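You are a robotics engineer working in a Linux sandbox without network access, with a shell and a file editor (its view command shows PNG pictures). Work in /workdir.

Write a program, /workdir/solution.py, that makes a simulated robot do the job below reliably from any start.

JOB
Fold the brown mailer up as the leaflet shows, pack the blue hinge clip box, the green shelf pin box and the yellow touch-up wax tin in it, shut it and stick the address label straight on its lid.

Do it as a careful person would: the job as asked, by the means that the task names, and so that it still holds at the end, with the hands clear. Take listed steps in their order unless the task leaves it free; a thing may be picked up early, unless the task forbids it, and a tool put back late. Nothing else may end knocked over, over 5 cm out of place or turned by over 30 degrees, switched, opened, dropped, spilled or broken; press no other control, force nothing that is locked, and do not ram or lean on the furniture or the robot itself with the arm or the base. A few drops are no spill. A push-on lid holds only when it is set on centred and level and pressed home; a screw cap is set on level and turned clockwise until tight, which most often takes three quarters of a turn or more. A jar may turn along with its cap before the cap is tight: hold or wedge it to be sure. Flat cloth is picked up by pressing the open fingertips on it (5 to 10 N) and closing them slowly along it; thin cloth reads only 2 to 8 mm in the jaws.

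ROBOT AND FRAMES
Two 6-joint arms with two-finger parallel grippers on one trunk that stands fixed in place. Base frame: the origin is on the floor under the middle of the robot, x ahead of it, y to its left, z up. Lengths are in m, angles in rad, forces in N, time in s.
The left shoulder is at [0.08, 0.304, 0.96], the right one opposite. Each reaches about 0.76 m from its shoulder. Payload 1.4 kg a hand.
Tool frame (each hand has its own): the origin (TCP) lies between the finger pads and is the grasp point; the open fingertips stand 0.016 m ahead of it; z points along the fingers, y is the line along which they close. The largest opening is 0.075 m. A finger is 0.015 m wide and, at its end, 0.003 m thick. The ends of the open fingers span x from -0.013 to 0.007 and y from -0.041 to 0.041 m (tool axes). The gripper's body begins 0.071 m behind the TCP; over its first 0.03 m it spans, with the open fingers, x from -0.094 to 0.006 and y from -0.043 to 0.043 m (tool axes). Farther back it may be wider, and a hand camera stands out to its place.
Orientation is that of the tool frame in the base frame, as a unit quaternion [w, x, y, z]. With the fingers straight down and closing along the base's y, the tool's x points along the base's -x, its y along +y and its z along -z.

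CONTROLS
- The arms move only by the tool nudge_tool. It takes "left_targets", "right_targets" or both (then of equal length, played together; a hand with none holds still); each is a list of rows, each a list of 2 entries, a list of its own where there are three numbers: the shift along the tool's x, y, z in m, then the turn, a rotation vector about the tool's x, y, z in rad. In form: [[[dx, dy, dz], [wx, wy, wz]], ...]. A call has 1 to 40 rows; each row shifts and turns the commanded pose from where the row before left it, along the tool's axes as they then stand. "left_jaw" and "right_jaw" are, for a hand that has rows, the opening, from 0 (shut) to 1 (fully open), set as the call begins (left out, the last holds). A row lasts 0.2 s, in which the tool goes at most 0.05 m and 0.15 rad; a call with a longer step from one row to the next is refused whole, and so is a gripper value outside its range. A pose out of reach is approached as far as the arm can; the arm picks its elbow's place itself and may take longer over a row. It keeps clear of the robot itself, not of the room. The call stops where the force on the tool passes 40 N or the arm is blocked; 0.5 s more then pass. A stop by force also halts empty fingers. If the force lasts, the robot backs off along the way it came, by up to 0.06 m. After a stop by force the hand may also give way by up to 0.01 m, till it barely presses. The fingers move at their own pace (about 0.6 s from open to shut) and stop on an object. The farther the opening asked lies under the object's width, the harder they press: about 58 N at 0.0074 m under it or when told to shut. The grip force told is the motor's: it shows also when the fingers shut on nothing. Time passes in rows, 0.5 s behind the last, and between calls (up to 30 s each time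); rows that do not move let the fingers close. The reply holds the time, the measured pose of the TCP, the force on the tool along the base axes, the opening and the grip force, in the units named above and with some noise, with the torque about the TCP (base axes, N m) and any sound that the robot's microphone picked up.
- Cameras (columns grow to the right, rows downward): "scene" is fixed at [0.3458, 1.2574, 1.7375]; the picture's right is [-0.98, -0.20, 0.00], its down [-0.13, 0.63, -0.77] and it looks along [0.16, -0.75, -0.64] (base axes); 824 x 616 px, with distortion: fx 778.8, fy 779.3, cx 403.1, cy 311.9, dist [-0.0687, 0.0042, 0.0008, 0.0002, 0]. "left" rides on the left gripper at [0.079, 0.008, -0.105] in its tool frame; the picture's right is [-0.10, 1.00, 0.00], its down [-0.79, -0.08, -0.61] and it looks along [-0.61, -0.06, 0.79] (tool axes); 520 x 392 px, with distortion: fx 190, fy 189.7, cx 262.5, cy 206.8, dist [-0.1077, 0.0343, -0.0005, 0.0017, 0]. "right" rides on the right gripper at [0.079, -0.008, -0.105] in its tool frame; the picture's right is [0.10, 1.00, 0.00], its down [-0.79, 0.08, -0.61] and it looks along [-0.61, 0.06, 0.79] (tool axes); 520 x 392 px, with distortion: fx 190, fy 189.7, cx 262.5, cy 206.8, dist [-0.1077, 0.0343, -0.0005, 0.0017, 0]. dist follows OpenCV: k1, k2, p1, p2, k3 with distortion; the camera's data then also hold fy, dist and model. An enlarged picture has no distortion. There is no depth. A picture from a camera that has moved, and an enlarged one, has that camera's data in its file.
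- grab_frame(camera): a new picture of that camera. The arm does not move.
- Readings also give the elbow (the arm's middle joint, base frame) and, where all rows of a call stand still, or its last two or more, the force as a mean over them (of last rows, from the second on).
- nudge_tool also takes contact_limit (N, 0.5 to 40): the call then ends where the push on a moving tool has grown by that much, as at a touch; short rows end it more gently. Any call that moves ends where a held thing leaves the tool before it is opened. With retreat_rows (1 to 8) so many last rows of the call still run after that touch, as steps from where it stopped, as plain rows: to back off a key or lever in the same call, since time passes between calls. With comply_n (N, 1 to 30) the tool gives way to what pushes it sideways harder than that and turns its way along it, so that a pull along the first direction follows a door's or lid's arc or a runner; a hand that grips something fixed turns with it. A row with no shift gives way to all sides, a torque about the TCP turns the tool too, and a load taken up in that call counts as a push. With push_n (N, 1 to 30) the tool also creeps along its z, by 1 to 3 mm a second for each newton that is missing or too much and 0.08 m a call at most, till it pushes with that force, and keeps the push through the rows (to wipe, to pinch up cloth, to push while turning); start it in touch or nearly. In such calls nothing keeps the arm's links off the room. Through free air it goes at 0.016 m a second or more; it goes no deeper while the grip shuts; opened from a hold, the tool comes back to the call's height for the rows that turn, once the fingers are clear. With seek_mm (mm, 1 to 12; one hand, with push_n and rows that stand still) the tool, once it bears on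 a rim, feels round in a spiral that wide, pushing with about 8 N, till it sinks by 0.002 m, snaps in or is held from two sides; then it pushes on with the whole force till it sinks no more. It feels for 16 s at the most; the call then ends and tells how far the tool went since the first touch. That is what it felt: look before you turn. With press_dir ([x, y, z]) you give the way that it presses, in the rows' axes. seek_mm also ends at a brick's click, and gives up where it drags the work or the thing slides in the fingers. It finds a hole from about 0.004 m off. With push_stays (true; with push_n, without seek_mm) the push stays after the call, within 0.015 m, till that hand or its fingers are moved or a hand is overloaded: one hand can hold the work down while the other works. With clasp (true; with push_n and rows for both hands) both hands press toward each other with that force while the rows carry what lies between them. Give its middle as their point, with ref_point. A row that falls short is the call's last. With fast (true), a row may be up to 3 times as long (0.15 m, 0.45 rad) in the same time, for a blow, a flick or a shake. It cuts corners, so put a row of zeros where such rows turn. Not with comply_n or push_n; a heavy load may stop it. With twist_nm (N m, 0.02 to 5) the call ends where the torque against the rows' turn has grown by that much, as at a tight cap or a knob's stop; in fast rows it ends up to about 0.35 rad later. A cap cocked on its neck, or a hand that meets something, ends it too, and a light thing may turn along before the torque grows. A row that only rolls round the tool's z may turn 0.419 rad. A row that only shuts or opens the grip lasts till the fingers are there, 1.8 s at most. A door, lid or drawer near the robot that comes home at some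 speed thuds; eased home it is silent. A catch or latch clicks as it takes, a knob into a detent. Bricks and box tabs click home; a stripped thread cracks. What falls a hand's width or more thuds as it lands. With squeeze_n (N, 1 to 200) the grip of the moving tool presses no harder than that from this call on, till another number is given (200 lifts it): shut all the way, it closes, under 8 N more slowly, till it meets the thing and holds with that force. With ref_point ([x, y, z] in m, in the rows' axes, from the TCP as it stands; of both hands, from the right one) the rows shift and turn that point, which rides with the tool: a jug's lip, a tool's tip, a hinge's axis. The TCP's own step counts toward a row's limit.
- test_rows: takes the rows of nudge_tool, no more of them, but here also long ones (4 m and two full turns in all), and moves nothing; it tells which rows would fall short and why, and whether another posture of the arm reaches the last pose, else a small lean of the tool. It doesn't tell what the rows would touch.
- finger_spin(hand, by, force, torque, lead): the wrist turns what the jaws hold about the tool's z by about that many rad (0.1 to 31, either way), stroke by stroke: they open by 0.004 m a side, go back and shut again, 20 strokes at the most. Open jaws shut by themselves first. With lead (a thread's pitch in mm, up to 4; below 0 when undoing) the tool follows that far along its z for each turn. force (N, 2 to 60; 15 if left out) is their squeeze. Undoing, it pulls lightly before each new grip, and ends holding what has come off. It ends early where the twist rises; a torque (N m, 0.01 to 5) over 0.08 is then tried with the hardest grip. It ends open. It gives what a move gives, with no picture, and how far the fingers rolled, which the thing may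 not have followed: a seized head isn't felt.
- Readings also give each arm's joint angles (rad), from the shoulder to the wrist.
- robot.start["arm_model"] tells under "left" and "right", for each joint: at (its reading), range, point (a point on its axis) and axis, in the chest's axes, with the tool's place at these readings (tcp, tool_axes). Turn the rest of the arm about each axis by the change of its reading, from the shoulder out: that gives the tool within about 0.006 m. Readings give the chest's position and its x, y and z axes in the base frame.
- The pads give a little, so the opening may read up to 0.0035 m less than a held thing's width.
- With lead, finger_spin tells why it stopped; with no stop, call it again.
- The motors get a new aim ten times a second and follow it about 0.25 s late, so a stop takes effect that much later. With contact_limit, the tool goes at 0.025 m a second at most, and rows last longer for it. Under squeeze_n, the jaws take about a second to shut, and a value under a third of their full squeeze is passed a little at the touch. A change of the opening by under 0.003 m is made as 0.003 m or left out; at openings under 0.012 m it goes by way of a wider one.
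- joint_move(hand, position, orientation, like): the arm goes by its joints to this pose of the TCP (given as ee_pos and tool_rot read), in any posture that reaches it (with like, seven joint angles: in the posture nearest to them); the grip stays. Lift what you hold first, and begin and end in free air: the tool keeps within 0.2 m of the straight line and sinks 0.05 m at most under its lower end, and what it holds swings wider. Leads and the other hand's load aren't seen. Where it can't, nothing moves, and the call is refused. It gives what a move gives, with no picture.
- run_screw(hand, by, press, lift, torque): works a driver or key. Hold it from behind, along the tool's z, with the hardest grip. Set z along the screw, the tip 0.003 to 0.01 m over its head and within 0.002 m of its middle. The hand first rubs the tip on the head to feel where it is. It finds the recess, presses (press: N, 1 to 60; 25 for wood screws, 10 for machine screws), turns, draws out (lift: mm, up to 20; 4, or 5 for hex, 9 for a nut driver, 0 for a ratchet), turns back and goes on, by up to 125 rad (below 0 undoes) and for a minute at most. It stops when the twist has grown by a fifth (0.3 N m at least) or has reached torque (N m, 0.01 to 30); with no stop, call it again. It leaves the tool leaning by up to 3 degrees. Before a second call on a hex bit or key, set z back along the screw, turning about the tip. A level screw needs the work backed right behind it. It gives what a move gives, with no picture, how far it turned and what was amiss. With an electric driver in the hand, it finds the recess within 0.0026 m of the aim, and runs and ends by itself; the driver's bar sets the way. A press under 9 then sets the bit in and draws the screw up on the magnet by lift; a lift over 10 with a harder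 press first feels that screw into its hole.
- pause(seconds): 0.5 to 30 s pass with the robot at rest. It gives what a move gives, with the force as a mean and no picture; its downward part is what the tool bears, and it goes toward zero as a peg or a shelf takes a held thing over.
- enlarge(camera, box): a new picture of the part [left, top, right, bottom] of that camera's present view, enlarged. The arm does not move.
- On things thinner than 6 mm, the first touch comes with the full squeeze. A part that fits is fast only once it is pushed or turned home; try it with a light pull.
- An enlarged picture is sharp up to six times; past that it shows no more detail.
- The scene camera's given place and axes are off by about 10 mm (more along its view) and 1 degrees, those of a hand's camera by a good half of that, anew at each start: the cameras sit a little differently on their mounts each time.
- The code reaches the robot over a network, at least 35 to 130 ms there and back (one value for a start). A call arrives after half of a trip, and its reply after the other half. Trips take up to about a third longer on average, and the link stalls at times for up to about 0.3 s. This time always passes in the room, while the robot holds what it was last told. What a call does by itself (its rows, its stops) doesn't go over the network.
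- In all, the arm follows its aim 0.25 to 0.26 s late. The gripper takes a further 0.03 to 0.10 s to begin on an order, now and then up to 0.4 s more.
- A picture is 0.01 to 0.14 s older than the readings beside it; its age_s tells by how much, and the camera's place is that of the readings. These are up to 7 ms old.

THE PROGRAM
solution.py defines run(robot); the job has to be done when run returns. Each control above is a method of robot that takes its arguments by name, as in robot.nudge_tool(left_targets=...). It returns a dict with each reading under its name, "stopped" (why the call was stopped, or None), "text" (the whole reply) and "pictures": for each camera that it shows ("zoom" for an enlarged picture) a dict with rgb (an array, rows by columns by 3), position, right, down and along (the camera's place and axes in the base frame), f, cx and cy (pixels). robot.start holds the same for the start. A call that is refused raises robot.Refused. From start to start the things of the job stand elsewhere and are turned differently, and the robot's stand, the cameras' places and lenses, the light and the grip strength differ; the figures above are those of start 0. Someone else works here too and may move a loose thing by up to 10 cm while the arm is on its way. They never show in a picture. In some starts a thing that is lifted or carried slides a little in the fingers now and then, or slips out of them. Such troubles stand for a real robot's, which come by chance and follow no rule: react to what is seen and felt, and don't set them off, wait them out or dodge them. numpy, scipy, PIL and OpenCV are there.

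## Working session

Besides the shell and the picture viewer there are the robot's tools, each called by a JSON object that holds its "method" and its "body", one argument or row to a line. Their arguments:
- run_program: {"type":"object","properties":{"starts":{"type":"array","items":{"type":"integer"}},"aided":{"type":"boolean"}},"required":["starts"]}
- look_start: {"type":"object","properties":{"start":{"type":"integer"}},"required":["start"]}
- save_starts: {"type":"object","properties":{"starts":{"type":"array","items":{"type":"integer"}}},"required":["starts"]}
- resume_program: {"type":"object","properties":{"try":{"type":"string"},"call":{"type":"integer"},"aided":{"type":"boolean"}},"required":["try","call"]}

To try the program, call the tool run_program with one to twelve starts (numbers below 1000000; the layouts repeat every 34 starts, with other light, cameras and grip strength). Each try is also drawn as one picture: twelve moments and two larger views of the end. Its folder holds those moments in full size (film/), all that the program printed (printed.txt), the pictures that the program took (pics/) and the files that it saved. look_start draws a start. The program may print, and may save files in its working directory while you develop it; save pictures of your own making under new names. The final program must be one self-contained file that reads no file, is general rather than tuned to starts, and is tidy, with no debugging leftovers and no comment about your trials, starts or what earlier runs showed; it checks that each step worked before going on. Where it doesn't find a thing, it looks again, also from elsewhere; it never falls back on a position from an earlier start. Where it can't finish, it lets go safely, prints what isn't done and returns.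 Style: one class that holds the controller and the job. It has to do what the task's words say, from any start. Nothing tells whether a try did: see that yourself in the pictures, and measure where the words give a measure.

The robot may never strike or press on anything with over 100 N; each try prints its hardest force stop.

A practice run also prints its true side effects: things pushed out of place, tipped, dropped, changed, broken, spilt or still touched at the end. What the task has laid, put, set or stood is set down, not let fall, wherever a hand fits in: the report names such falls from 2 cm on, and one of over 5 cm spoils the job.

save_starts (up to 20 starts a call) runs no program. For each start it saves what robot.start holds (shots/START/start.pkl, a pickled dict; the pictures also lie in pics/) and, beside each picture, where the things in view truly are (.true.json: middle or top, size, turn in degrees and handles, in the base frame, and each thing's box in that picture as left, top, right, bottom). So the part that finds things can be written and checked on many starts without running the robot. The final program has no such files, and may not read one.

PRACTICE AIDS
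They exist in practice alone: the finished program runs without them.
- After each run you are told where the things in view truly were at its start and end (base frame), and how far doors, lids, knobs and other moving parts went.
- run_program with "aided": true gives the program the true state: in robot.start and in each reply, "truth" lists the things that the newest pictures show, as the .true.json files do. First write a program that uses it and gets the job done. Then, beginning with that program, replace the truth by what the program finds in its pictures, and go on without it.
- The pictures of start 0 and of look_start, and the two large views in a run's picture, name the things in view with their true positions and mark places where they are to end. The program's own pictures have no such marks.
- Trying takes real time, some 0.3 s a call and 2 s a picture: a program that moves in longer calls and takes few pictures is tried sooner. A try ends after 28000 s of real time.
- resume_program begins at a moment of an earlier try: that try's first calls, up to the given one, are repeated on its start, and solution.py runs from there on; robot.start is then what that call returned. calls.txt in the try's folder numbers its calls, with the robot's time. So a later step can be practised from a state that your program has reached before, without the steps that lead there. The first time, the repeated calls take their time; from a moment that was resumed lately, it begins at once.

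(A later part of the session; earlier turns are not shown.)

```bash
cd /workdir && cat src/b_mailer.py && cat src/z_dev.py && cat ed.py
```

```text
# ---------------------------------------------------------------- the mailer

WALL_Y, EAR_X, OUTER_X, TOP_X, INNER_X, RIM_X = 0.0555, 0.0947, 0.0982, 0.1574, 0.1642, 0.221
LID_Y, WING_X, TUCK_Y = 0.1145, 0.087, 0.222
WALL_SPAN, LID_SPAN = LID_Y - WALL_Y, TUCK_Y - LID_Y


def mirrored(outline):
    return [(-x, y) for x, y in outline][::-1]


def rounded(cx, cy, r, first, last, n):
    return [(cx + r * np.cos(a), cy + r * np.sin(a)) for a in np.radians(np.linspace(first, last, n))]


def cut_panels():
    """Each panel's parent, a point on its crease, the crease's axis and its outline in the flat blank."""
    def both(half):
        return half + mirrored(half)
    table = {
        'base': (None, None, None, both([(OUTER_X, -WALL_Y), (OUTER_X, WALL_Y)])),
        'front wall': ('base', (0, -WALL_Y), (-1, 0),
                       both(rounded(0, -0.114, 0.0105, 70, 0, 3) + [(EAR_X, -0.114), (EAR_X, -WALL_Y)])),
        'back wall': ('base', (0, WALL_Y), (1, 0), both([(EAR_X, WALL_Y), (EAR_X, LID_Y)])),
        'lid': ('back wall', (0, LID_Y), (1, 0), both([(WING_X, LID_Y), (WING_X, TUCK_Y)])),
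        'tuck flap': ('lid', (0, TUCK_Y), (1, 0), both([(0.0825, TUCK_Y)] + rounded(0.0585, 0.252, 0.024, 0, 90, 5)))}
    ear = [(EAR_X, 0.0587), (0.147, 0.0587), (0.147, 0.097), (0.124, 0.111), (EAR_X, 0.1125)]
    wing = [(WING_X, 0.117), (0.1, 0.121), (0.115, 0.133), (0.128, 0.149), (0.137, 0.162), (0.137, 0.198),
            (WING_X, 0.216)]
    for hand, s in SIDE.items():
        for name, parent, x, outline in (
                ('front ear', 'front wall', EAR_X, [(x, -y) for x, y in ear][::-1]),
                ('back ear', 'back wall', EAR_X, ear),
                ('outer wall', 'base', OUTER_X, [(OUTER_X, -0.057), (TOP_X, -0.057), (TOP_X, 0.057), (OUTER_X, 0.057)]),
                ('wall top', f'{hand} outer wall', TOP_X,
                 [(TOP_X, -0.055), (INNER_X, -0.055), (INNER_X, 0.055), (TOP_X, 0.055)]),
                ('inner wall', f'{hand} wall top', INNER_X,
                 [(INNER_X, -0.0535), (RIM_X, -0.05), (RIM_X, 0.05), (INNER_X, 0.0535)]),
                ('wing', 'lid', WING_X, wing)):
            table[f'{hand} {name}'] = (parent, (s * x, 0), (0, -s), outline if s > 0 else mirrored(outline))
    return {name: SimpleNamespace(parent=row[0], point=row[1], axis=row[2], outline=row[3])
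            for name, row in table.items()}


PANELS = cut_panels()
NAMES = list(PANELS)
CUT, CREASE, SLOT, SLIT, FOLD, FLUTES = range(6)


def carried_by(name):
    return [] if name == 'base' else carried_by(PANELS[name].parent) + [name]


def panel_frames(angles):
    """Where each panel's part of the flat blank lies in the box frame at these fold angles."""
    frames = {'base': np.eye(4)}
    for name in NAMES[1:]:
        panel = PANELS[name]
        R, p = rexp(np.radians(angles.get(name, 0)) * np.array([*panel.axis, 0])), np.array([*panel.point, CARD / 2])
        frames[name] = frames[panel.parent] @ pose(R, p - R @ p)
    return frames


def rim_pieces(step=0.012):
    """The panels' rims in short pieces: each one's panel, ends, kind and the panel beyond it."""
    rows = []

    def add(panel, a, b, kind, beyond=-1):
        n = max(1, round(np.linalg.norm(np.subtract(b, a)) / step))
        points = np.linspace(a, b, n + 1)
        rows.extend((panel, *points[i], *points[i + 1], kind, beyond) for i in range(n))

    def on_crease(panel, ends):
        return all(abs((x - panel.point[0]) * panel.axis[1] - (y - panel.point[1]) * panel.axis[0]) < 1e-5
                   for x, y in ends)

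    for k, (name, panel) in enumerate(PANELS.items()):
        for ends in zip(panel.outline, panel.outline[1:] + panel.outline[:1]):
            children = [j for j, p in enumerate(PANELS.values()) if p.parent == name and on_crease(p, ends)]
            if panel.parent and on_crease(panel, ends):
                add(k, *ends, CREASE, NAMES.index(panel.parent))
            elif children:
                add(k, *ends, CREASE, children[0])
            elif np.linalg.norm(np.subtract(*ends)) > 0.004:
                add(k, *ends, SLIT if all(abs(x) < 0.158 and 0.056 < abs(y) < 0.059 for x, y in ends) else CUT)
    for sx in (1, -1):
        for sy in (1, -1):
            slot = [(sx * x, sy * y) for x, y in ((0.089, 0.0175), (0.089, 0.041), (0.094, 0.041), (0.094, 0.0175))]
            slot = slot[::sx * sy]
            for ends in zip(slot, slot[1:] + slot[:1]):
                add(0, *ends, SLOT)
    rows = np.array(rows)
    a, b = rows[:, 1:3], rows[:, 3:5]
    along = (b - a) / np.linalg.norm(b - a, axis=1)[:, None]
    return SimpleNamespace(panel=rows[:, 0].astype(int), a=a, b=b, outward=np.c_[along[:, 1], -along[:, 0]],
                           kind=rows[:, 5].astype(int), beyond=rows[:, 6].astype(int))


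RIMS = rim_pieces()
HULLS = [cv2.convexHull(np.float32(p.outline))[:, 0].astype(float) for p in PANELS.values()]
CARRIES = {hinge: np.array([hinge in carried_by(n) for n in NAMES]) for hinge in NAMES[1:]}


def behind_card(points, eye, frames):
    """Which points lie behind a panel, seen from the eye."""
    hidden = np.zeros(len(points), bool)
    for frame, hull in zip(frames, HULLS):
        p, e = (apply(inverse(frame), x) - UP * CARD / 2 for x in (points, eye))
        k = np.nonzero((p[:, 2] * e[2] < 0) & (np.abs(p[:, 2]) > 0.002))[0]
        x = p[k, :2] + (e[:2] - p[k, :2]) * (p[k, 2] / (p[k, 2] - e[2]))[:, None]
        d = np.roll(hull, -1, 0) - hull
        d /= np.linalg.norm(d, axis=1)[:, None]
        hidden[k] |= (d[:, 0] * (x[:, None, 1] - hull[:, 1]) - d[:, 1] * (x[:, None, 0] - hull[:, 0]) > -0.001).all(1)
    return hidden


# ---------------------------------------------------------------- the other things

LABEL, FEEDER = (0.06, 0.08), (0.12, 0.118, 0.075)
FEEDER_BEHIND, LID_Z, LABEL_X, LABEL_TILT = 0.043, 0.0605, 0.02, 50


def flat_item(name, size, tilts, lowered, set_down, shove=0.0, lid=None):
    """An item whose frame lies under its middle; the jaws close along its y. Of the round tin only the lid has colour.

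    It is lowered into the box at one X and Y with the fingers at one of the tilts, set down at another, and then
    shoved so far to the right.
    """
    half = np.array(size[:2]) / 2
    rim = rounded(0, 0, half[0], 0, 340, 18) if lid else [half * (a, b) for a in (-1, 1) for b in (-1, 1)]
    return SimpleNamespace(name=name, colour=name.split()[0], size=size, round=bool(lid), radius=np.linalg.norm(rim[0]),
                           corners=np.array([(*p, size[2] - z) for p in rim for z in (0, lid or size[2])]),
                           tilts=tilts, lowered=lowered, set_down=set_down, shove=shove)


ITEMS = (flat_item('blue hinge clip box', (0.09, 0.052, 0.018), (35, 39, 30), (0.028, 0.002), (0.032, 0.006), 0.015),
         flat_item('green shelf pin box', (0.044, 0.064, 0.016), (46, 43), (-0.024, 0.018), (-0.024, 0.027)),
         flat_item('yellow touch-up wax tin', (0.048, 0.048, 0.016), (25,), (-0.026, -0.021), (-0.026, -0.015), lid=0.007))

import pickle,base64,zlib,time
np.set_printoptions(precision=4,suppress=True,linewidth=200)
def fm(v,n=0): return '['+' '.join(f'{x:.{n}f}' for x in v)+']'
SHORT=lambda k:''.join(w[0] for w in k.split()) if ' ' in k else k
REC=[]
class Dev(MailerJob):
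    def __init__(s,robot,ck=None):
        s.n=0; s.truth={}; s.warned=None; s.clicks=0; s.carrying=False; s.trouble=None; s.places={}
        if ck is None: super().__init__(robot)
        else:
            s.__dict__.update(pickle.loads(zlib.decompress(base64.b64decode(ck)))); s.robot=robot; s.angles={**dict.fromkeys(NAMES[1:],0.0),**s.angles}
            for a in s.arms.values(): a.force=np.pad(a.force,(0,6-len(a.force)))
        s.take(robot.start)
    def take(s,r):
        for t in r.get('truth',[]): s.truth[t['name'].replace('brown mailer ','').replace('lid wing','wing')]=dict(t,n=s.n)
    def call(s,control,**a):
        try: r=super().call(control,**a)
        except s.robot.Refused as e:
            print('   REFUSED',s.n,control,str(e)[:200]); raise
        s.n+=1; s.take(r)
        REC.append(dict(n=s.n,control=control,**{h:dict(q=s.read_joints(h),qd=s.arms[h].q-s.arms[h].offset,lag=s.arms[h].lag.copy(),sent=s.arms[h].sent,F=s.arms[h].force,read=s.read_pose(h),f=s.reading[h+'_force']) for h in HANDS}))
        if control in('nudge_tool','joint_move','pause'):
            ex=[l for l in r['text'].split('\n') if l and not l.startswith(('t:','left_','right_','stops so far','chest','left joints','right joints'))]
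            if ex: print('   !!',s.n,' | '.join(ex)[:260])
        for c,p in (r.get('pictures') or {}).items():
            cam=a.get('camera',c); cv2.imwrite(f'p{s.n:03d}_{cam}.png',p['rgb'][:,:,::-1])
            v=s.view_of(cam,p)
            pickle.dump(dict({k:x for k,x in p.items() if k!='rgb'},cam=cam,prior=v.prior,q=getattr(v,'q',None),truth=s.truth,n=s.n,box=s.box,angles=s.angles),open(f'p{s.n:03d}_{cam}.pkl','wb'))
        return r
    def command_for(s,hand,aim,force):
        M=super().command_for(hand,aim,force); arm=s.arms[hand]; e=gap(forward(arm.model,arm.q)[0],aim)
        if (e[0]>0.002 or e[1]>0.02) and s.warned!=(s.n,hand): s.warned=(s.n,hand); print('   IK',s.n+1,hand,fm(e,3),fm(arm.q,2))
        return M
    def track(s,*a,**k):
        f=super().track(*a,**k); free=(a[0] if a else k.get('free')) or {}
        print(f"{s.n:3d} track {f.score:.2f} n{f.count:.0f}",' '.join(f'{SHORT(n)}:{f.angles.get(n,0):.0f}' for n in free),'|',s.state()); return f
    def recognise(s,g,free,*a,**k):
        f=super().recognise(g,free,*a,**k); print(f"{s.n:3d} recog",' '.join(f'{SHORT(n)}:{f.get(n,0):.0f}' for n in free),'|',s.state()); return f
    def shot(s,*a): pass
    def peek(s,h='left'): s.look(h); s.log('peek')
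    def checkpoint(s,name):
        d={k:v for k,v in s.__dict__.items() if k not in('robot','survey','sightings','views')}; d['survey']=[]; d['sightings']=[]
        d['reading']={k:v for k,v in s.reading.items() if k not in('pictures','truth')}
        pickle.dump(d,open(f'ck_{name}.pkl','wb')); print(f'== {name} call {s.n} t={s.reading["t"]:.0f}')
    def tbox(s):
        m=s.truth['brown mailer']; return on_bench(*m['centre'][:2],m['yaw'])
    def now(s,n): return s.truth[n]['now']
    def changed(s,k,v):
        if abs(v-s.__dict__.setdefault('shown',{}).get(k,0))<1.5: return False
        s.shown[k]=v; return True
    def state(s):
        if 'brown mailer' not in s.truth: return ''
        m=s.truth['brown mailer']; D=inverse(s.box)@s.tbox()
        return ' '.join(f"{SHORT(k)}={t['now']:.0f}" for k,t in sorted(s.truth.items()) if 'now' in t and s.changed(k,t['now']))+f" dbox{fm([*D[:2,3]*1e3,heading_of(D)])}"+(f" tilt{m['tilt']}" if m['tilt'] else '')
    def log(s,tag,h=None):
        o=''
        if h:
            arm=s.arms[h]; M=s.true_pose(h); tip=apply(inverse(s.box)@M,TIP); c=apply(inverse(s.box)@arm.aim,TIP)
            F=s.felt(h)
            o=f"{h[0]} tip{fm(tip*1e3)} err{fm((tip-c)*1e3)} F{fm(s.box[:3,:3].T@F)}"
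        print(f"{s.n:3d} {tag} {o}",s.state())
    def shot0(s,p=(0,0,0.04),half=0.16):
        c=s.scene_pic; d=apply(s.box,p)-c['position']; z=d@c['along']; u=c['cx']+c['f']*(d@c['right'])/z; v=c['cy']+c['f']*(d@c['down'])/z; k=half*c['f']/z
        u=np.clip(u,k*1.33,823-k*1.33); v=np.clip(v,k,615-k)
        return s.call('enlarge',camera='scene',box=[int(b) for b in (u-k*1.33,v-k,u+k*1.33,v+k)])
import builtins,traceback
LOG=open('log.txt','w')
def print(*a,**k): builtins.print(*a,**k,file=LOG); LOG.flush()
def attempt(d,f):
    try: f()
    except Exception as e:
        print(traceback.format_exc()); builtins.print('FAIL',d.n,repr(e)[:200])
    else: builtins.print('ok',d.n)
def make(robot):
    d=Dev(robot,CK)
    if CK is None: d.scene_pic={k:v for k,v in robot.start['pictures']['scene'].items() if k!='rgb'}
    return d
def lab(d,tag):
    t=d.truth['address label']; B=inverse(d.tbox()); print(d.n,tag,'label',fm(apply(B,t['centre'])*1e3),f"yaw{wrap(t['yaw']-d.truth['brown mailer']['yaw']):.0f} tilt{t['tilt']}",fm((np.array(t['foot_top_z'])-BENCH)*1e3),*[h[0]+fm(apply(B@d.true_pose(h),TIP)*1e3) for h in HANDS],d.state())
Dev.lab=lab

def ilog(d,item):
    t=d.truth.get(item.name); P=d.places.get(item.name)
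    if t is None or P is None: return
    print(d.n,item.colour,'true',fm(np.array(t['centre'])*1e3),f"{t['yaw']:.0f} tilt{t.get('tilt',0)} err",fm((P[:2,3]-t['centre'][:2])*1e3),f"{wrap(heading_of(P)-t['yaw'],180):.0f}",'inbox',fm(apply(inverse(d.tbox()),t['centre'])*1e3),f"{wrap(t['yaw']-heading_of(d.tbox()),180):.0f}",'' if t['n']==d.n else 'OLD')
Dev.ilog=ilog

def hlog(self,item,tilt):
    e=self.true_pose('left') @ inverse(self.item_grip(np.eye(4), tilt)); f=locate_held(self.look('left'), item, e); D=inverse(e)@f.pose
    if item.name in self.truth: print('held', round(f.score,2), fm(D[:3,3]*1e3), fm(np.degrees(rlog(D[:3,:3]))), 'true', fm(apply(inverse(e), self.truth[item.name]['centre'])*1e3-[0,0,item.size[2]*500]), self.truth[item.name]['tilt'])
Dev.hlog=hlog

def lab2(d):
    t=d.truth['address label']; print(d.n,'label err',fm(apply(inverse(d.label),t['centre'])*1e3),f"{wrap(t['yaw']-heading_of(d.label)):.0f}")
Dev.lab2=lab2
def sub(f,*pairs):
    f='/workdir/src/'+f+'.py'; s=open(f).read()
    for a,b in zip(pairs[::2],pairs[1::2]):
        assert s.count(a)>=1,(f,a[:60]); s=s.replace(a,b)
    open(f,'w').write(s)
def cut(f,a,b,new):
    f='/workdir/src/'+f+'.py'; s=open(f).read(); i=s.index(a); j=s.index(b,i) if b else len(s); open(f,'w').write(s[:i]+new+s[j:])
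```

```bash
cd /workdir && cat src/c_vision.py src/c_zplan.py
```

```text
# ---------------------------------------------------------------- pictures

def make_view(picture):
    """A picture with its camera, its log brightness and colours, and where it shows the dark hands."""
    rgb = picture['rgb']
    told = pose(nearest_rotation(np.column_stack([picture[k] for k in ('right', 'down', 'along')])),
                picture['position'])
    log = np.log(cv2.GaussianBlur(rgb.astype(np.float32), (0, 0), 0.7) + 4)
    bright = log.mean(2)
    brown = cv2.GaussianBlur(log[..., 0] - 0.5 * log[..., 1] - 0.5 * log[..., 2], (0, 0), 0.7)
    level, block = np.percentile(bright, 75), np.ones((7, 7), np.uint8)
    dark = ((bright < level - 0.85) & (brown < np.percentile(brown, 75) - 0.08)) | (bright < level - 1.3)
    dark = cv2.dilate(cv2.morphologyEx(np.uint8(dark), cv2.MORPH_OPEN, block), block)
    return SimpleNamespace(
        rgb=rgb, told=told, prior=told, pose=told, size=np.array(rgb.shape[1::-1]),
        focal=np.array([picture['f'], picture.get('fy', picture['f'])]), centre=np.array([picture['cx'], picture['cy']]),
        dist=np.array(picture.get('dist', np.zeros(5)), float), layers=np.dstack([bright, brown, np.float32(dark)]),
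        red=log[..., 0] - log[..., 1], green=log[..., 1] - log[..., 2])


def project(view, points):
    d = (np.asarray(points, float) - view.pose[:3, 3]) @ view.pose[:3, :3]
    depth = np.maximum(d[..., 2], 1e-3)
    x, y = d[..., 0] / depth, d[..., 1] / depth
    k1, k2, p1, p2, _ = view.dist
    r2 = np.minimum(x * x + y * y, 6)
    g = 1 + k1 * r2 + k2 * r2 * r2
    return np.stack([x * g + 2 * p1 * x * y + p2 * (r2 + 2 * x * x),
                     y * g + p1 * (r2 + 2 * y * y) + 2 * p2 * x * y], -1) * view.focal + view.centre


def in_picture(view, uv, margin=4):
    return ((uv > margin) & (uv < view.size - 1 - margin)).all(-1)


def sample(image, uv, fill=1):
    flat = np.clip(uv, -1e4, 1e4).astype(np.float32).reshape(uv.shape[0], -1, 2)
    out = cv2.remap(image, flat[..., 0], flat[..., 1], cv2.INTER_LINEAR, borderValue=(fill,) * 4)
    return out.reshape(uv.shape[:-1] + image.shape[2:])


def level_grid(x_range, y_range, z, cell):
    """Points of a level plane, rows along x and columns along y."""
    x, y = np.meshgrid(np.arange(*x_range, cell), np.arange(*y_range, cell), indexing='ij')
    return np.dstack([x, y, np.full_like(x, z)])


def blank_candidates(view, count=10, cell=0.005):
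    """Poses at which the flat blank's outline lies best on the steps from bench colour to card colour."""
    grid = level_grid((-0.05, 0.95), (-0.55, 0.65), BENCH, cell)
    layers = sample(view.layers, project(view, grid))
    seen = np.float32(layers[..., 2] < 0.05)
    weight = cv2.GaussianBlur(seen, (0, 0), 1.2)
    brown = cv2.GaussianBlur(layers[..., 1] * seen, (0, 0), 1.2) / (weight + 1e-3)
    slope = np.dstack(np.gradient(brown)) * (weight > 0.6)[..., None]
    slope = cv2.GaussianBlur(slope / np.hypot(np.linalg.norm(slope, axis=2), 0.008)[..., None], (0, 0), 1.2)
    cut = RIMS.kind == CUT
    middle, outward = (RIMS.a + RIMS.b)[cut] / 2, RIMS.outward[cut]
    spectra = [np.fft.rfft2(slope[..., i]) for i in range(2)]
    headings, scores = np.arange(-180, 180, 5), []
    for heading in headings:
        R = turn_z(heading)[:2, :2]
        stamp = np.zeros(slope.shape)
        np.add.at(stamp, tuple((np.round(middle @ R.T / cell).astype(int) % slope.shape[:2]).T), -outward @ R.T)
        scores.append(np.fft.irfft2(sum(spectra[i] * np.conj(np.fft.rfft2(stamp[..., i])) for i in range(2)),
                                    slope.shape[:2]))
    scores = np.array(scores)
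    scores[:, (np.abs(grid[..., 0] - 0.43) > 0.27) | (np.abs(grid[..., 1] - 0.06) > 0.36)] = -np.inf
    found = []
    for _ in range(count):
        k, i, j = np.unravel_index(scores.argmax(), scores.shape)
        found.append(on_bench(*grid[i, j, :2], headings[k]))
        scores[np.abs(wrap(headings - headings[k])) < 8, max(i - 3, 0):i + 4, max(j - 3, 0):j + 4] = -np.inf
    return found


def visible_rims(view, frames):
    """The rim pieces that the view shows: index, ends, kind and on which side alone card lies, if on one."""
    eye, M = view.pose[:3, 3], frames[RIMS.panel]
    to_eye = np.einsum('nji,nj->ni', M[:, :3, :3], eye - M[:, :3, 3])
    to_eye -= np.c_[(RIMS.a + RIMS.b) / 2, np.full(len(M), CARD / 2)]
    from_above, facing = to_eye[:, 2] > 0, (to_eye[:, :2] * RIMS.outward).sum(1) > 0
    bent = (M[:, :3, 2] * frames[RIMS.beyond][:, :3, 2]).sum(1) < np.cos(np.radians(12))
    kind = np.where((RIMS.kind == CREASE) & bent, FOLD, RIMS.kind)
    steep = np.abs(to_eye[:, 2]) / np.linalg.norm(to_eye, axis=1)
    kind = np.where((kind == CUT) & ((to_eye[:, :2] * RIMS.outward).sum(1) > 2 * np.abs(to_eye[:, 2])), FLUTES, kind)
    height = np.where(kind == FLUTES, CARD / 2, np.where(from_above ^ (facing & (kind == CUT)), CARD, 0))
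    a, b = (np.einsum('nij,nj->ni', M[:, :3, :3], np.c_[end, height]) + M[:, :3, 3] for end in (RIMS.a, RIMS.b))
    middle = (a + b) / 2
    k = np.nonzero(in_picture(view, project(view, a)) & in_picture(view, project(view, b))
                   & ((middle - eye) @ view.pose[:3, 2] > 0.03) & ((kind != CREASE) | (RIMS.beyond < RIMS.panel))
                   & ((steep > 0.06) | (kind == FLUTES)))[0]
    k = k[~behind_card(middle[k], eye, frames)]
    ray = middle[k] - eye
    aside = np.cross(b[k] - a[k], ray)
    aside *= (0.018 * np.linalg.norm(ray, axis=1) / np.linalg.norm(aside, axis=1))[:, None]
    card = behind_card(eye + 3 * np.r_[ray + aside, ray - aside], eye, frames).reshape(2, -1).astype(int)
    return k, a[k], b[k], kind[k], card[0] - card[1]


def edge_strength(view, a, b, kind, side, reach):
    """How much each line across a rim piece looks like that rim, pixel by pixel, and whether it is in the clear."""
    ua, ub = project(view, a), project(view, b)
    length = np.linalg.norm(ub - ua, axis=1)
    normal = (ub - ua)[:, ::-1] * [1, -1] / np.maximum(length, 1e-6)[:, None]
    uv = (ua[:, None, None] + (ub - ua)[:, None, None] * np.linspace(0.1, 0.9, 5)[:, None, None]
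          + normal[:, None, None] * np.arange(-reach - 3, reach + 4)[:, None])
    bright, brown, dark = np.moveaxis(sample(view.layers, uv).mean(1), 2, 0)
    step = np.abs(bright[:, 4:-2] - bright[:, 2:-4])
    colour = (brown[:, 4:-2] - brown[:, 2:-4]) * side[:, None]
    groove = (bright[:, 6:] + bright[:, :-6]) / 2 - (bright[:, 2:-4] + bright[:, 3:-3] + bright[:, 4:-2]) / 3

    def level(x):
        return np.maximum(x, 0) / (1 + np.maximum(x, 0))
    kind = kind[:, None]
    strength = np.select([kind == FLUTES, side[:, None] != 0, (kind == CREASE) | (kind == SLIT)],
                         [level(groove / 0.07), 0.6 * level(colour / 0.02) + 0.4 * level(step / 0.08), level(groove / 0.03)],
                         level(step / 0.06))
    return strength, dark[:, 3:-3] < 0.1, normal, np.clip(length / 6, 0.2, 1.5)


def fit_mailer(views, box, angles, free=None, box_slack=(0.01, 0.05), camera_slack=(0.002, 0.006),
               widths=(12, 9, 6, 4, 3, 2, 1.5, 1.5)):
    """Moves the box, the free creases (name: slack in degrees) and the cameras till the rims lie on the edges seen."""
    free, angles = free or {}, dict(angles)
    first = 3 + len(free)
    slack = np.r_[box_slack[0], box_slack, np.radians(list(free.values())),
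                  np.tile(np.repeat(camera_slack, 3), len(views))]
    moved = np.zeros(len(slack))
    result = SimpleNamespace(box=box, angles=angles, score=0, count=0, poses=[v.prior for v in views])
    for view in views:
        view.pose = view.prior
    for width in widths:
        local, reach, parts = panel_frames(angles), int(2.5 * width + 2), []
        frames = np.array([box @ local[n] for n in NAMES])
        for i, view in enumerate(views):
            k, a, b, kind, side = visible_rims(view, frames)
            if len(k) < 3:
                continue
            strength, clear, normal, weight = edge_strength(view, a, b, kind, side, reach)
            P = (a + b) / 2
            G = np.stack([((project(view, P + e) - project(view, P)) * normal).sum(1) for e in np.eye(3) * 1e-4], 1) * 1e4
            J = np.zeros((len(k), len(slack)))
            J[:, :2], J[:, 2] = G[:, :2], np.cross(P - box[:3, 3], G)[:, 2]
            for c, name in enumerate(free):
                M, panel = box @ local[name], PANELS[name]
                lever = np.cross(P - apply(M, [*panel.point, CARD / 2]), G)
                J[:, 3 + c] = CARRIES[name][RIMS.panel[k]] * (lever @ M[:3, :3] @ [*panel.axis, 0])
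            J[:, first + 6 * i:first + 6 * i + 6] = -np.c_[G, np.cross(P - view.pose[:3, 3], G)]
            parts.append((J, strength ** 2 * clear, weight, clear[:, reach], k))
        if not parts:
            return result
        J, strength, weight, clear, k = (np.concatenate(x) for x in zip(*parts))
        offsets, step = np.arange(-reach, reach + 1), np.zeros(len(slack))
        for _ in range(6):
            near = np.exp(-0.5 * ((offsets - (J @ step)[:, None]) / width) ** 2)
            mass = (strength * near).sum(1)
            target = (strength * near * offsets).sum(1) / (mass + 1e-9)
            w = weight * mass / (mass + 0.03 * near.sum(1) + 0.1) / (width ** 2 + 1) / 2
            information = J.T @ (w[:, None] * J) + np.diag(slack ** -2.0)
            step = np.linalg.solve(information, J.T @ (w * target) - moved / slack ** 2)
        moved += step
        box = pose(rexp(UP * step[2]) @ box[:3, :3], box[:3, 3] + [*step[:2], 0])
        for c, name in enumerate(free):
            angles[name] = angles.get(name, 0) + np.degrees(step[3 + c])
        for view, c in zip(views, step[first:].reshape(-1, 6)):
            view.pose = pose(rexp(c[3:]) @ view.pose[:3, :3], view.pose[:3, 3] + c[:3])
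    hit = np.sqrt((strength * (np.abs(offsets - (J @ step)[:, None]) < 1.6)).max(1))
    weight = weight * clear
    result.box, result.poses, result.covariance = box, [v.pose for v in views], np.linalg.inv(information)
    result.score, result.count = (hit * weight).sum() / (weight.sum() + 5), weight.sum()
    result.hit, result.weight, result.panel = hit, weight, RIMS.panel[k]
    return result


def evidence(fit):
    return (fit.score - 0.3) * fit.count


def scan_crease(views, box, angles, name, span, step=2.5):
    """The angles within the span at which the rims that this crease carries lie best on edges, best first."""
    tried = np.arange(span[0], span[1] + 1, step)
    support = np.zeros(len(tried))
    for i, angle in enumerate(tried):
        local = panel_frames({**angles, name: angle})
        frames = np.array([box @ local[n] for n in NAMES])
        for view in views:
            _, a, b, kind, side = visible_rims(view, frames)
            if len(a):
                strength, clear, _, weight = edge_strength(view, a, b, kind, side, 2)
                support[i] += (((strength * clear).max(1) - 0.33) * weight * clear[:, 2]).sum()
    padded = np.r_[-np.inf, support, -np.inf]
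    peaks = np.nonzero((support >= padded[:-2]) & (support >= padded[2:]))[0]
    return tried[peaks[np.argsort(-support[peaks])]]


def measure_mailer(views, box, angles, spans, slack=(0.008, 0.06)):
    """The box's pose and the angles of the creases named, each of which may lie anywhere in its span."""
    free = {name: 12 for name in spans}
    best = fit_mailer(views, box, angles, free, slack)
    for name, span in [*spans.items()] * min(len(spans), 2):
        for view, placed in zip(views, best.poses):
            view.pose = placed
        fits = [fit_mailer(views, best.box, {**best.angles, name: angle}, free, slack, widths=(2, 1.5, 1.5))
                for angle in scan_crease(views, best.box, best.angles, name, span)[:2]]
        best = max([best] + fits, key=evidence)
    return best


def search_mailer(views, box, angles, spans):
    """The partly folded mailer anywhere within a hand's breadth of where it was."""
    shifts = [(x, y) for x in np.arange(-0.1, 0.11, 0.025) for y in np.arange(-0.1, 0.11, 0.025) if np.hypot(x, y) < 0.115]
    fits = [fit_mailer(views, pose(p=[*shift, 0]) @ box, angles, None, (0.03, 0.25), widths=(12, 8, 5, 3, 1.5))
            for shift in shifts]
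    return measure_mailer(views, max(fits, key=evidence).box, angles, spans)


def locate_blank(view):
    """The flat blank anywhere in a view whose camera is known only roughly."""
    fits = [fit_mailer([view], box, {}, box_slack=(0.03, 0.15), camera_slack=(0.012, 0.05),
                       widths=(9, 7, 5, 4, 3, 2, 1.5, 1.5)) for box in blank_candidates(view)]
    return max(fits, key=evidence)


def climb(score, start, steps, rounds):
    """A pattern search for the highest score, with steps that are halved in each round."""
    x, best = np.array(start, float), score(start)
    for scale in 0.5 ** np.arange(rounds):
        for _ in range(12):
            tried = [x + way * scale * step for step in np.diag(steps) for way in (1, -1)]
            scores = [score(t) for t in tried]
            if max(scores) <= best:
                break
            x, best = tried[int(np.argmax(scores))], max(scores)
    return x, best


def along_outline(corners, step):
    """Evenly spread points on the convex outline of plane points, and the outward normals there."""
    a = cv2.convexHull(np.float32(corners))[:, 0]
    d = np.roll(a, -1, 0) - a
    length = np.linalg.norm(d, axis=1)
    ends = np.cumsum(length)
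    at = (np.arange(step) + 0.5) / step * ends[-1]
    k = np.searchsorted(ends, at)
    way = d[k] / length[k, None]
    return a[k] + way * (at - ends[k] + length[k])[:, None], way[:, ::-1] * [1, -1]


def colour_share(view, colour):
    """From 0 to 1, how much each pixel has of an item's colour."""
    r, g = view.red, view.green
    value = {'blue': np.minimum(-r - g, -2 * r), 'green': np.minimum(-2 * r, g - r),
             'yellow': np.minimum(g - 1.5 * r, g + 2 * r - 0.3)}[colour]
    return np.clip((value - 0.12) / 0.4, 0, 1)


def item_layers(view, item):
    """The share of the item's colour, and where something dark may hide the item."""
    share = colour_share(view, item.colour)
    return np.dstack([share, view.layers[..., 2] * (cv2.dilate(share, np.ones((9, 9))) < 0.5)])


def item_contrast(view, layers, item, place, reach):
    """How well the item's outline at this place parts its colour from the rest, within so many pixels."""
    points, normals = along_outline(project(view, apply(place, item.corners)), 72)
    across = sample(layers, points[:, None] + normals[:, None] * reach * np.array([-1, -0.4, 0.4, 1])[:, None])
    clear = across[..., 1].max(1) < 0.3
    return ((across[..., 0] @ [0.5, 0.5, -0.5, -0.5]) * clear).sum() / (clear.sum() + 0.35 * (~clear).sum())


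def locate_item(view, item, near=None, floor=BENCH):
    """Where the item's outline lies best on its colour: its pose, the score and its size in pixels."""
    layers = item_layers(view, item)
    span = ((0.1, 0.8), (-0.45, 0.8)) if near is None else [(c - 0.13, c + 0.13) for c in near[:2]]
    grid = level_grid(*span, floor + 0.8 * item.size[2], 0.004)
    seen = sample(layers, project(view, grid), 0)[..., 0] * ((grid - view.pose[:3, 3]) @ view.pose[:3, 2] > 0.03)
    blobs = cv2.GaussianBlur(np.float32(seen), (0, 0), 4) - 0.8 * cv2.GaussianBlur(np.float32(seen), (0, 0), 12)

    def placed(x):
        return pose(turn_z(x[2]), [x[0], x[1], floor])

    def contrast(reach):
        return lambda x: item_contrast(view, layers, item, placed(x), reach)

    found = SimpleNamespace(pose=None, score=0, pixels=0)
    for _ in range(3):
        i, j = np.unravel_index(blobs.argmax(), blobs.shape)
        if blobs[i, j] < 0.08:
            break
        blobs[max(i - 12, 0):i + 13, max(j - 12, 0):j + 13] = 0
        pixels = item.size[1] * view.focal[0] / np.linalg.norm(grid[i, j] - view.pose[:3, 3])
        x, _ = max((climb(contrast(pixels / 5), [*grid[i, j, :2], heading], (0.006, 0.006, 12), 2)
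                    for heading in ((0,) if item.round else (0, 45, 90, 135))), key=lambda result: result[1])
        x, score = climb(contrast(max(3, pixels / 12)), x, (0.002, 0.002, 4), 4)
        if score > found.score:
            found = SimpleNamespace(pose=placed(x), score=score, pixels=pixels)
    return found


def locate_held(view, item, expected):
    """The pose of an item in the fingers, which may have slid and tipped from the one expected, and the score."""
    layers, ray = item_layers(view, item), unit(apply(inverse(expected), view.pose[:3, 3]))
    ways = np.array([ray, [0, 1, 0], np.cross(ray, [0, 1, 0])])

    def placed(x):
        return expected @ pose(rexp([0, np.radians(x[3]), 0]), x[:3] @ ways)
    x = np.zeros(4)
    for reach in (20, 9, 4):
        x, score = climb(lambda x: item_contrast(view, layers, item, placed(x), reach), x,
                         reach * np.array([0.0005, 0.0002, 0.0003, 0.5]), 3)
    return SimpleNamespace(pose=placed(x), score=score)


def locate_label(view, z=FEEDER[2] + BENCH):
    """Where the bright label lies on the feeder's dark top: its pose and the score."""
    cell, bright, warmth = 0.004, view.layers[..., 0], view.red + view.green
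    grid = level_grid((0.15, 0.85), (-0.6, 0.1), z, cell)
    level, uv = np.percentile(bright, 75), project(view, grid)
    uv[(grid - view.pose[:3, 3]) @ view.pose[:3, 2] < 0.03] = -9
    white = np.clip(bright - level + 0.6, 0, 0.7) / 0.7 * np.clip((np.percentile(warmth, 80) - warmth - 0.05) / 0.15, 0, 1)
    white = cv2.morphologyEx(sample(np.float32(white), uv, 0), cv2.MORPH_CLOSE, np.ones((3, 3)))
    dark = sample(np.float32(np.clip((level - 0.2 - bright) / 0.45, 0, 1)), uv, 0.5)

    def least(plan, heading, spots, size):
        smooth = cv2.blur(plan, (size, size))
        shifts = np.array(spots) @ turn_z(heading)[:2, :2].T / cell
        return np.min([np.roll(smooth, -np.round(shift).astype(int), (0, 1)) for shift in shifts], 0)

    headings = np.arange(-180, 180, 6)
    inside = [(x, y) for x in (-0.018, 0.018) for y in (-0.025, 0, 0.028)]
    around = [(x, y) for x in (-0.044, 0.044) for y in (0.003, 0.03, 0.06, 0.085)] + [(0, 0.055), (0, 0.085)]
    scores = np.array([least(white, h, inside, 5) * least(dark, h, around, 3) for h in headings])
    k, i, j = np.unravel_index(scores.argmax(), scores.shape)
    found = fit_label(view, pose(turn_z(headings[k]), grid[i, j]), True)
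    found.score = scores.max() * (found.score > 0.2)
    return found


def fit_label(view, guess, on_feeder):
    """The pose near the guess at which the label's outline parts bright from dark best, and that contrast."""
    points, normals = along_outline([(sx * LABEL[0] / 2, sy * LABEL[1] / 2) for sx in (-1, 1) for sy in (-1, 1)], 140)
    backed = points[:, 1] > (-0.006 if on_feeder else -1)

    def placed(x):
        return pose(turn_z(x[2]), [x[0], x[1], guess[2, 3]])

    def contrast(x, reach):
        across = points[backed, None] + normals[backed, None] * reach * np.array([-1, -0.4, 0.4, 1])[:, None]
        levels = sample(view.layers[..., 0], project(view, apply(placed(x), np.pad(across, ((0, 0), (0, 0), (0, 1))))))
        return (np.exp(levels - 5.5) @ [0.5, 0.5, -0.5, -0.5]).mean()

    pixel = np.linalg.norm(guess[:3, 3] - view.pose[:3, 3]) / view.focal[0]
    x, _ = climb(lambda x: contrast(x, 0.008), [*guess[:2, 3], heading_of(guess)], (0.003, 0.003, 4), 2)
    x, score = climb(lambda x: contrast(x, max(0.003, 2 * pixel)), x, (0.001, 0.001, 2), 4)
    return SimpleNamespace(pose=placed(x), score=score)


def bench_map(views, box):
    """For each cell of PLAN, whether one of the views shows the bench's wood or card there."""
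    near = np.linalg.norm(PLAN - box[:3, 3] - [0.1, 0, 0], axis=2) < 0.35
    wood = np.zeros(near.shape, bool)
    for view in views:
        uv = project(view, PLAN)
        clear = (sample(view.layers, uv)[..., 2] < 0.05) & ((PLAN - view.pose[:3, 3]) @ view.pose[:3, 2] > 0.03)
        warmth = sample(view.red + view.green, uv)
        if (clear & near).sum() > 200:
            wood |= clear & (warmth > np.median(warmth[clear & near]) - 0.17)
    return wood


PLAN = level_grid((0.1, 0.85), (-0.55, 0.8), BENCH, 0.01)




# ---------------------------------------------------------------- room on the bench

# Patches of the box frame (X from, X to, Y from, Y to) that the card or a low hand takes up.
BLANK = ((-RIM_X, RIM_X, -0.057, 0.057), (-0.147, 0.147, -0.114, 0.2), (-WING_X, WING_X, 0.2, 0.276))
OPEN_SIDES = ((-RIM_X, RIM_X, -0.065, 0.065),)
ONE_SIDE_OPEN = ((-RIM_X, 0.1, -0.065, 0.065),)
WALL_WORK = ((-0.3, 0, -0.16, 0.2), (0, 0.19, -0.12, 0.04))
EAR_WORK = ((0, 0.31, -0.16, 0.16),)
RIGHT_WORK = EAR_WORK + ((0, 0.365, -0.18, 0.08),)
LEFT_WORK = ((-0.31, 0, -0.09, 0.05), (0, 0.16, -0.2, 0.1))


def outline_of(M, size):
    corners = [(sx * size[0] / 2, sy * size[1] / 2) for sx in (-1, 1) for sy in (-1, 1)]
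    return apply(M, np.pad(along_outline(corners, 48)[0], ((0, 0), (0, 1))))


def stages_of(route, count=12):
    return [between(a, b, u) for a, b in zip(route, route[1:]) for u in np.linspace(0, 1, count)] or route


def distances(points, boxes, patches):
    """How far each point lies from the nearest of the patches, with the box at any of these poses."""
    local, patches = np.array([apply(inverse(box), points)[:, :2] for box in boxes]), np.array(patches)[:, None, None]
    return np.linalg.norm(np.maximum(0, np.maximum(patches[..., ::2] - local, local - patches[..., 1::2])), axis=3).min((0, 1))


def plan_places(start, label, label_turn):
    """Where the mailer is to lie for its walls, right ears, right side and the rest, and its way to the first of these."""
    feeder = np.r_[outline_of(label @ pose(p=[0, FEEDER_BEHIND, 0]), FEEDER), outline_of(label, LABEL)]
    nearest = start[0, 3] - 0.04

    def first_clear(routes, patches, room=0.015):
        return max(routes, key=lambda route: min(room, distances(feeder, stages_of(route), patches).min()))

    def place(x, heading, rate, least, most, patches):
        return first_clear([[on_bench(max(x, nearest), y, heading + rate * y)] for y in np.arange(least, most, 0.01)], patches)[0]
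    walls = place(0.415, -87, 70, -0.02, 0.21, BLANK + WALL_WORK)
    right = place(0.42, -90, 30, walls[1, 3], 0.28, RIGHT_WORK)
    ears = right if right[1, 3] < 0.2 else place(0.42, -90, 40, walls[1, 3], 0.28, EAR_WORK)
    rest = place(0.44, label_turn, 0, -0.02, 0.15, LEFT_WORK)
    detours = [pose(p=[0, y, 0]) @ walls for y in np.arange(0, 0.1, 0.01)]
    routes = [[start, walls]] + [[start, pose(start[:3, :3], via[:3, 3]), via, walls] for via in detours]
    route = first_clear(routes, BLANK, min(0.012, distances(feeder, [start], BLANK).min() - 0.002))
    return SimpleNamespace(route=route, walls=walls, ears=ears, right=right, rest=rest)


def room_left(points, plan):
    """How far each point lies from all that the plan takes up."""
    return np.min([distances(points, stages_of(route), patches) for route, patches in (
        (plan.route, BLANK), ([plan.walls], WALL_WORK), ([plan.walls, plan.right], OPEN_SIDES),
        ([plan.right, plan.rest], ONE_SIDE_OPEN), ([plan.rest], LEFT_WORK))], 0)
```

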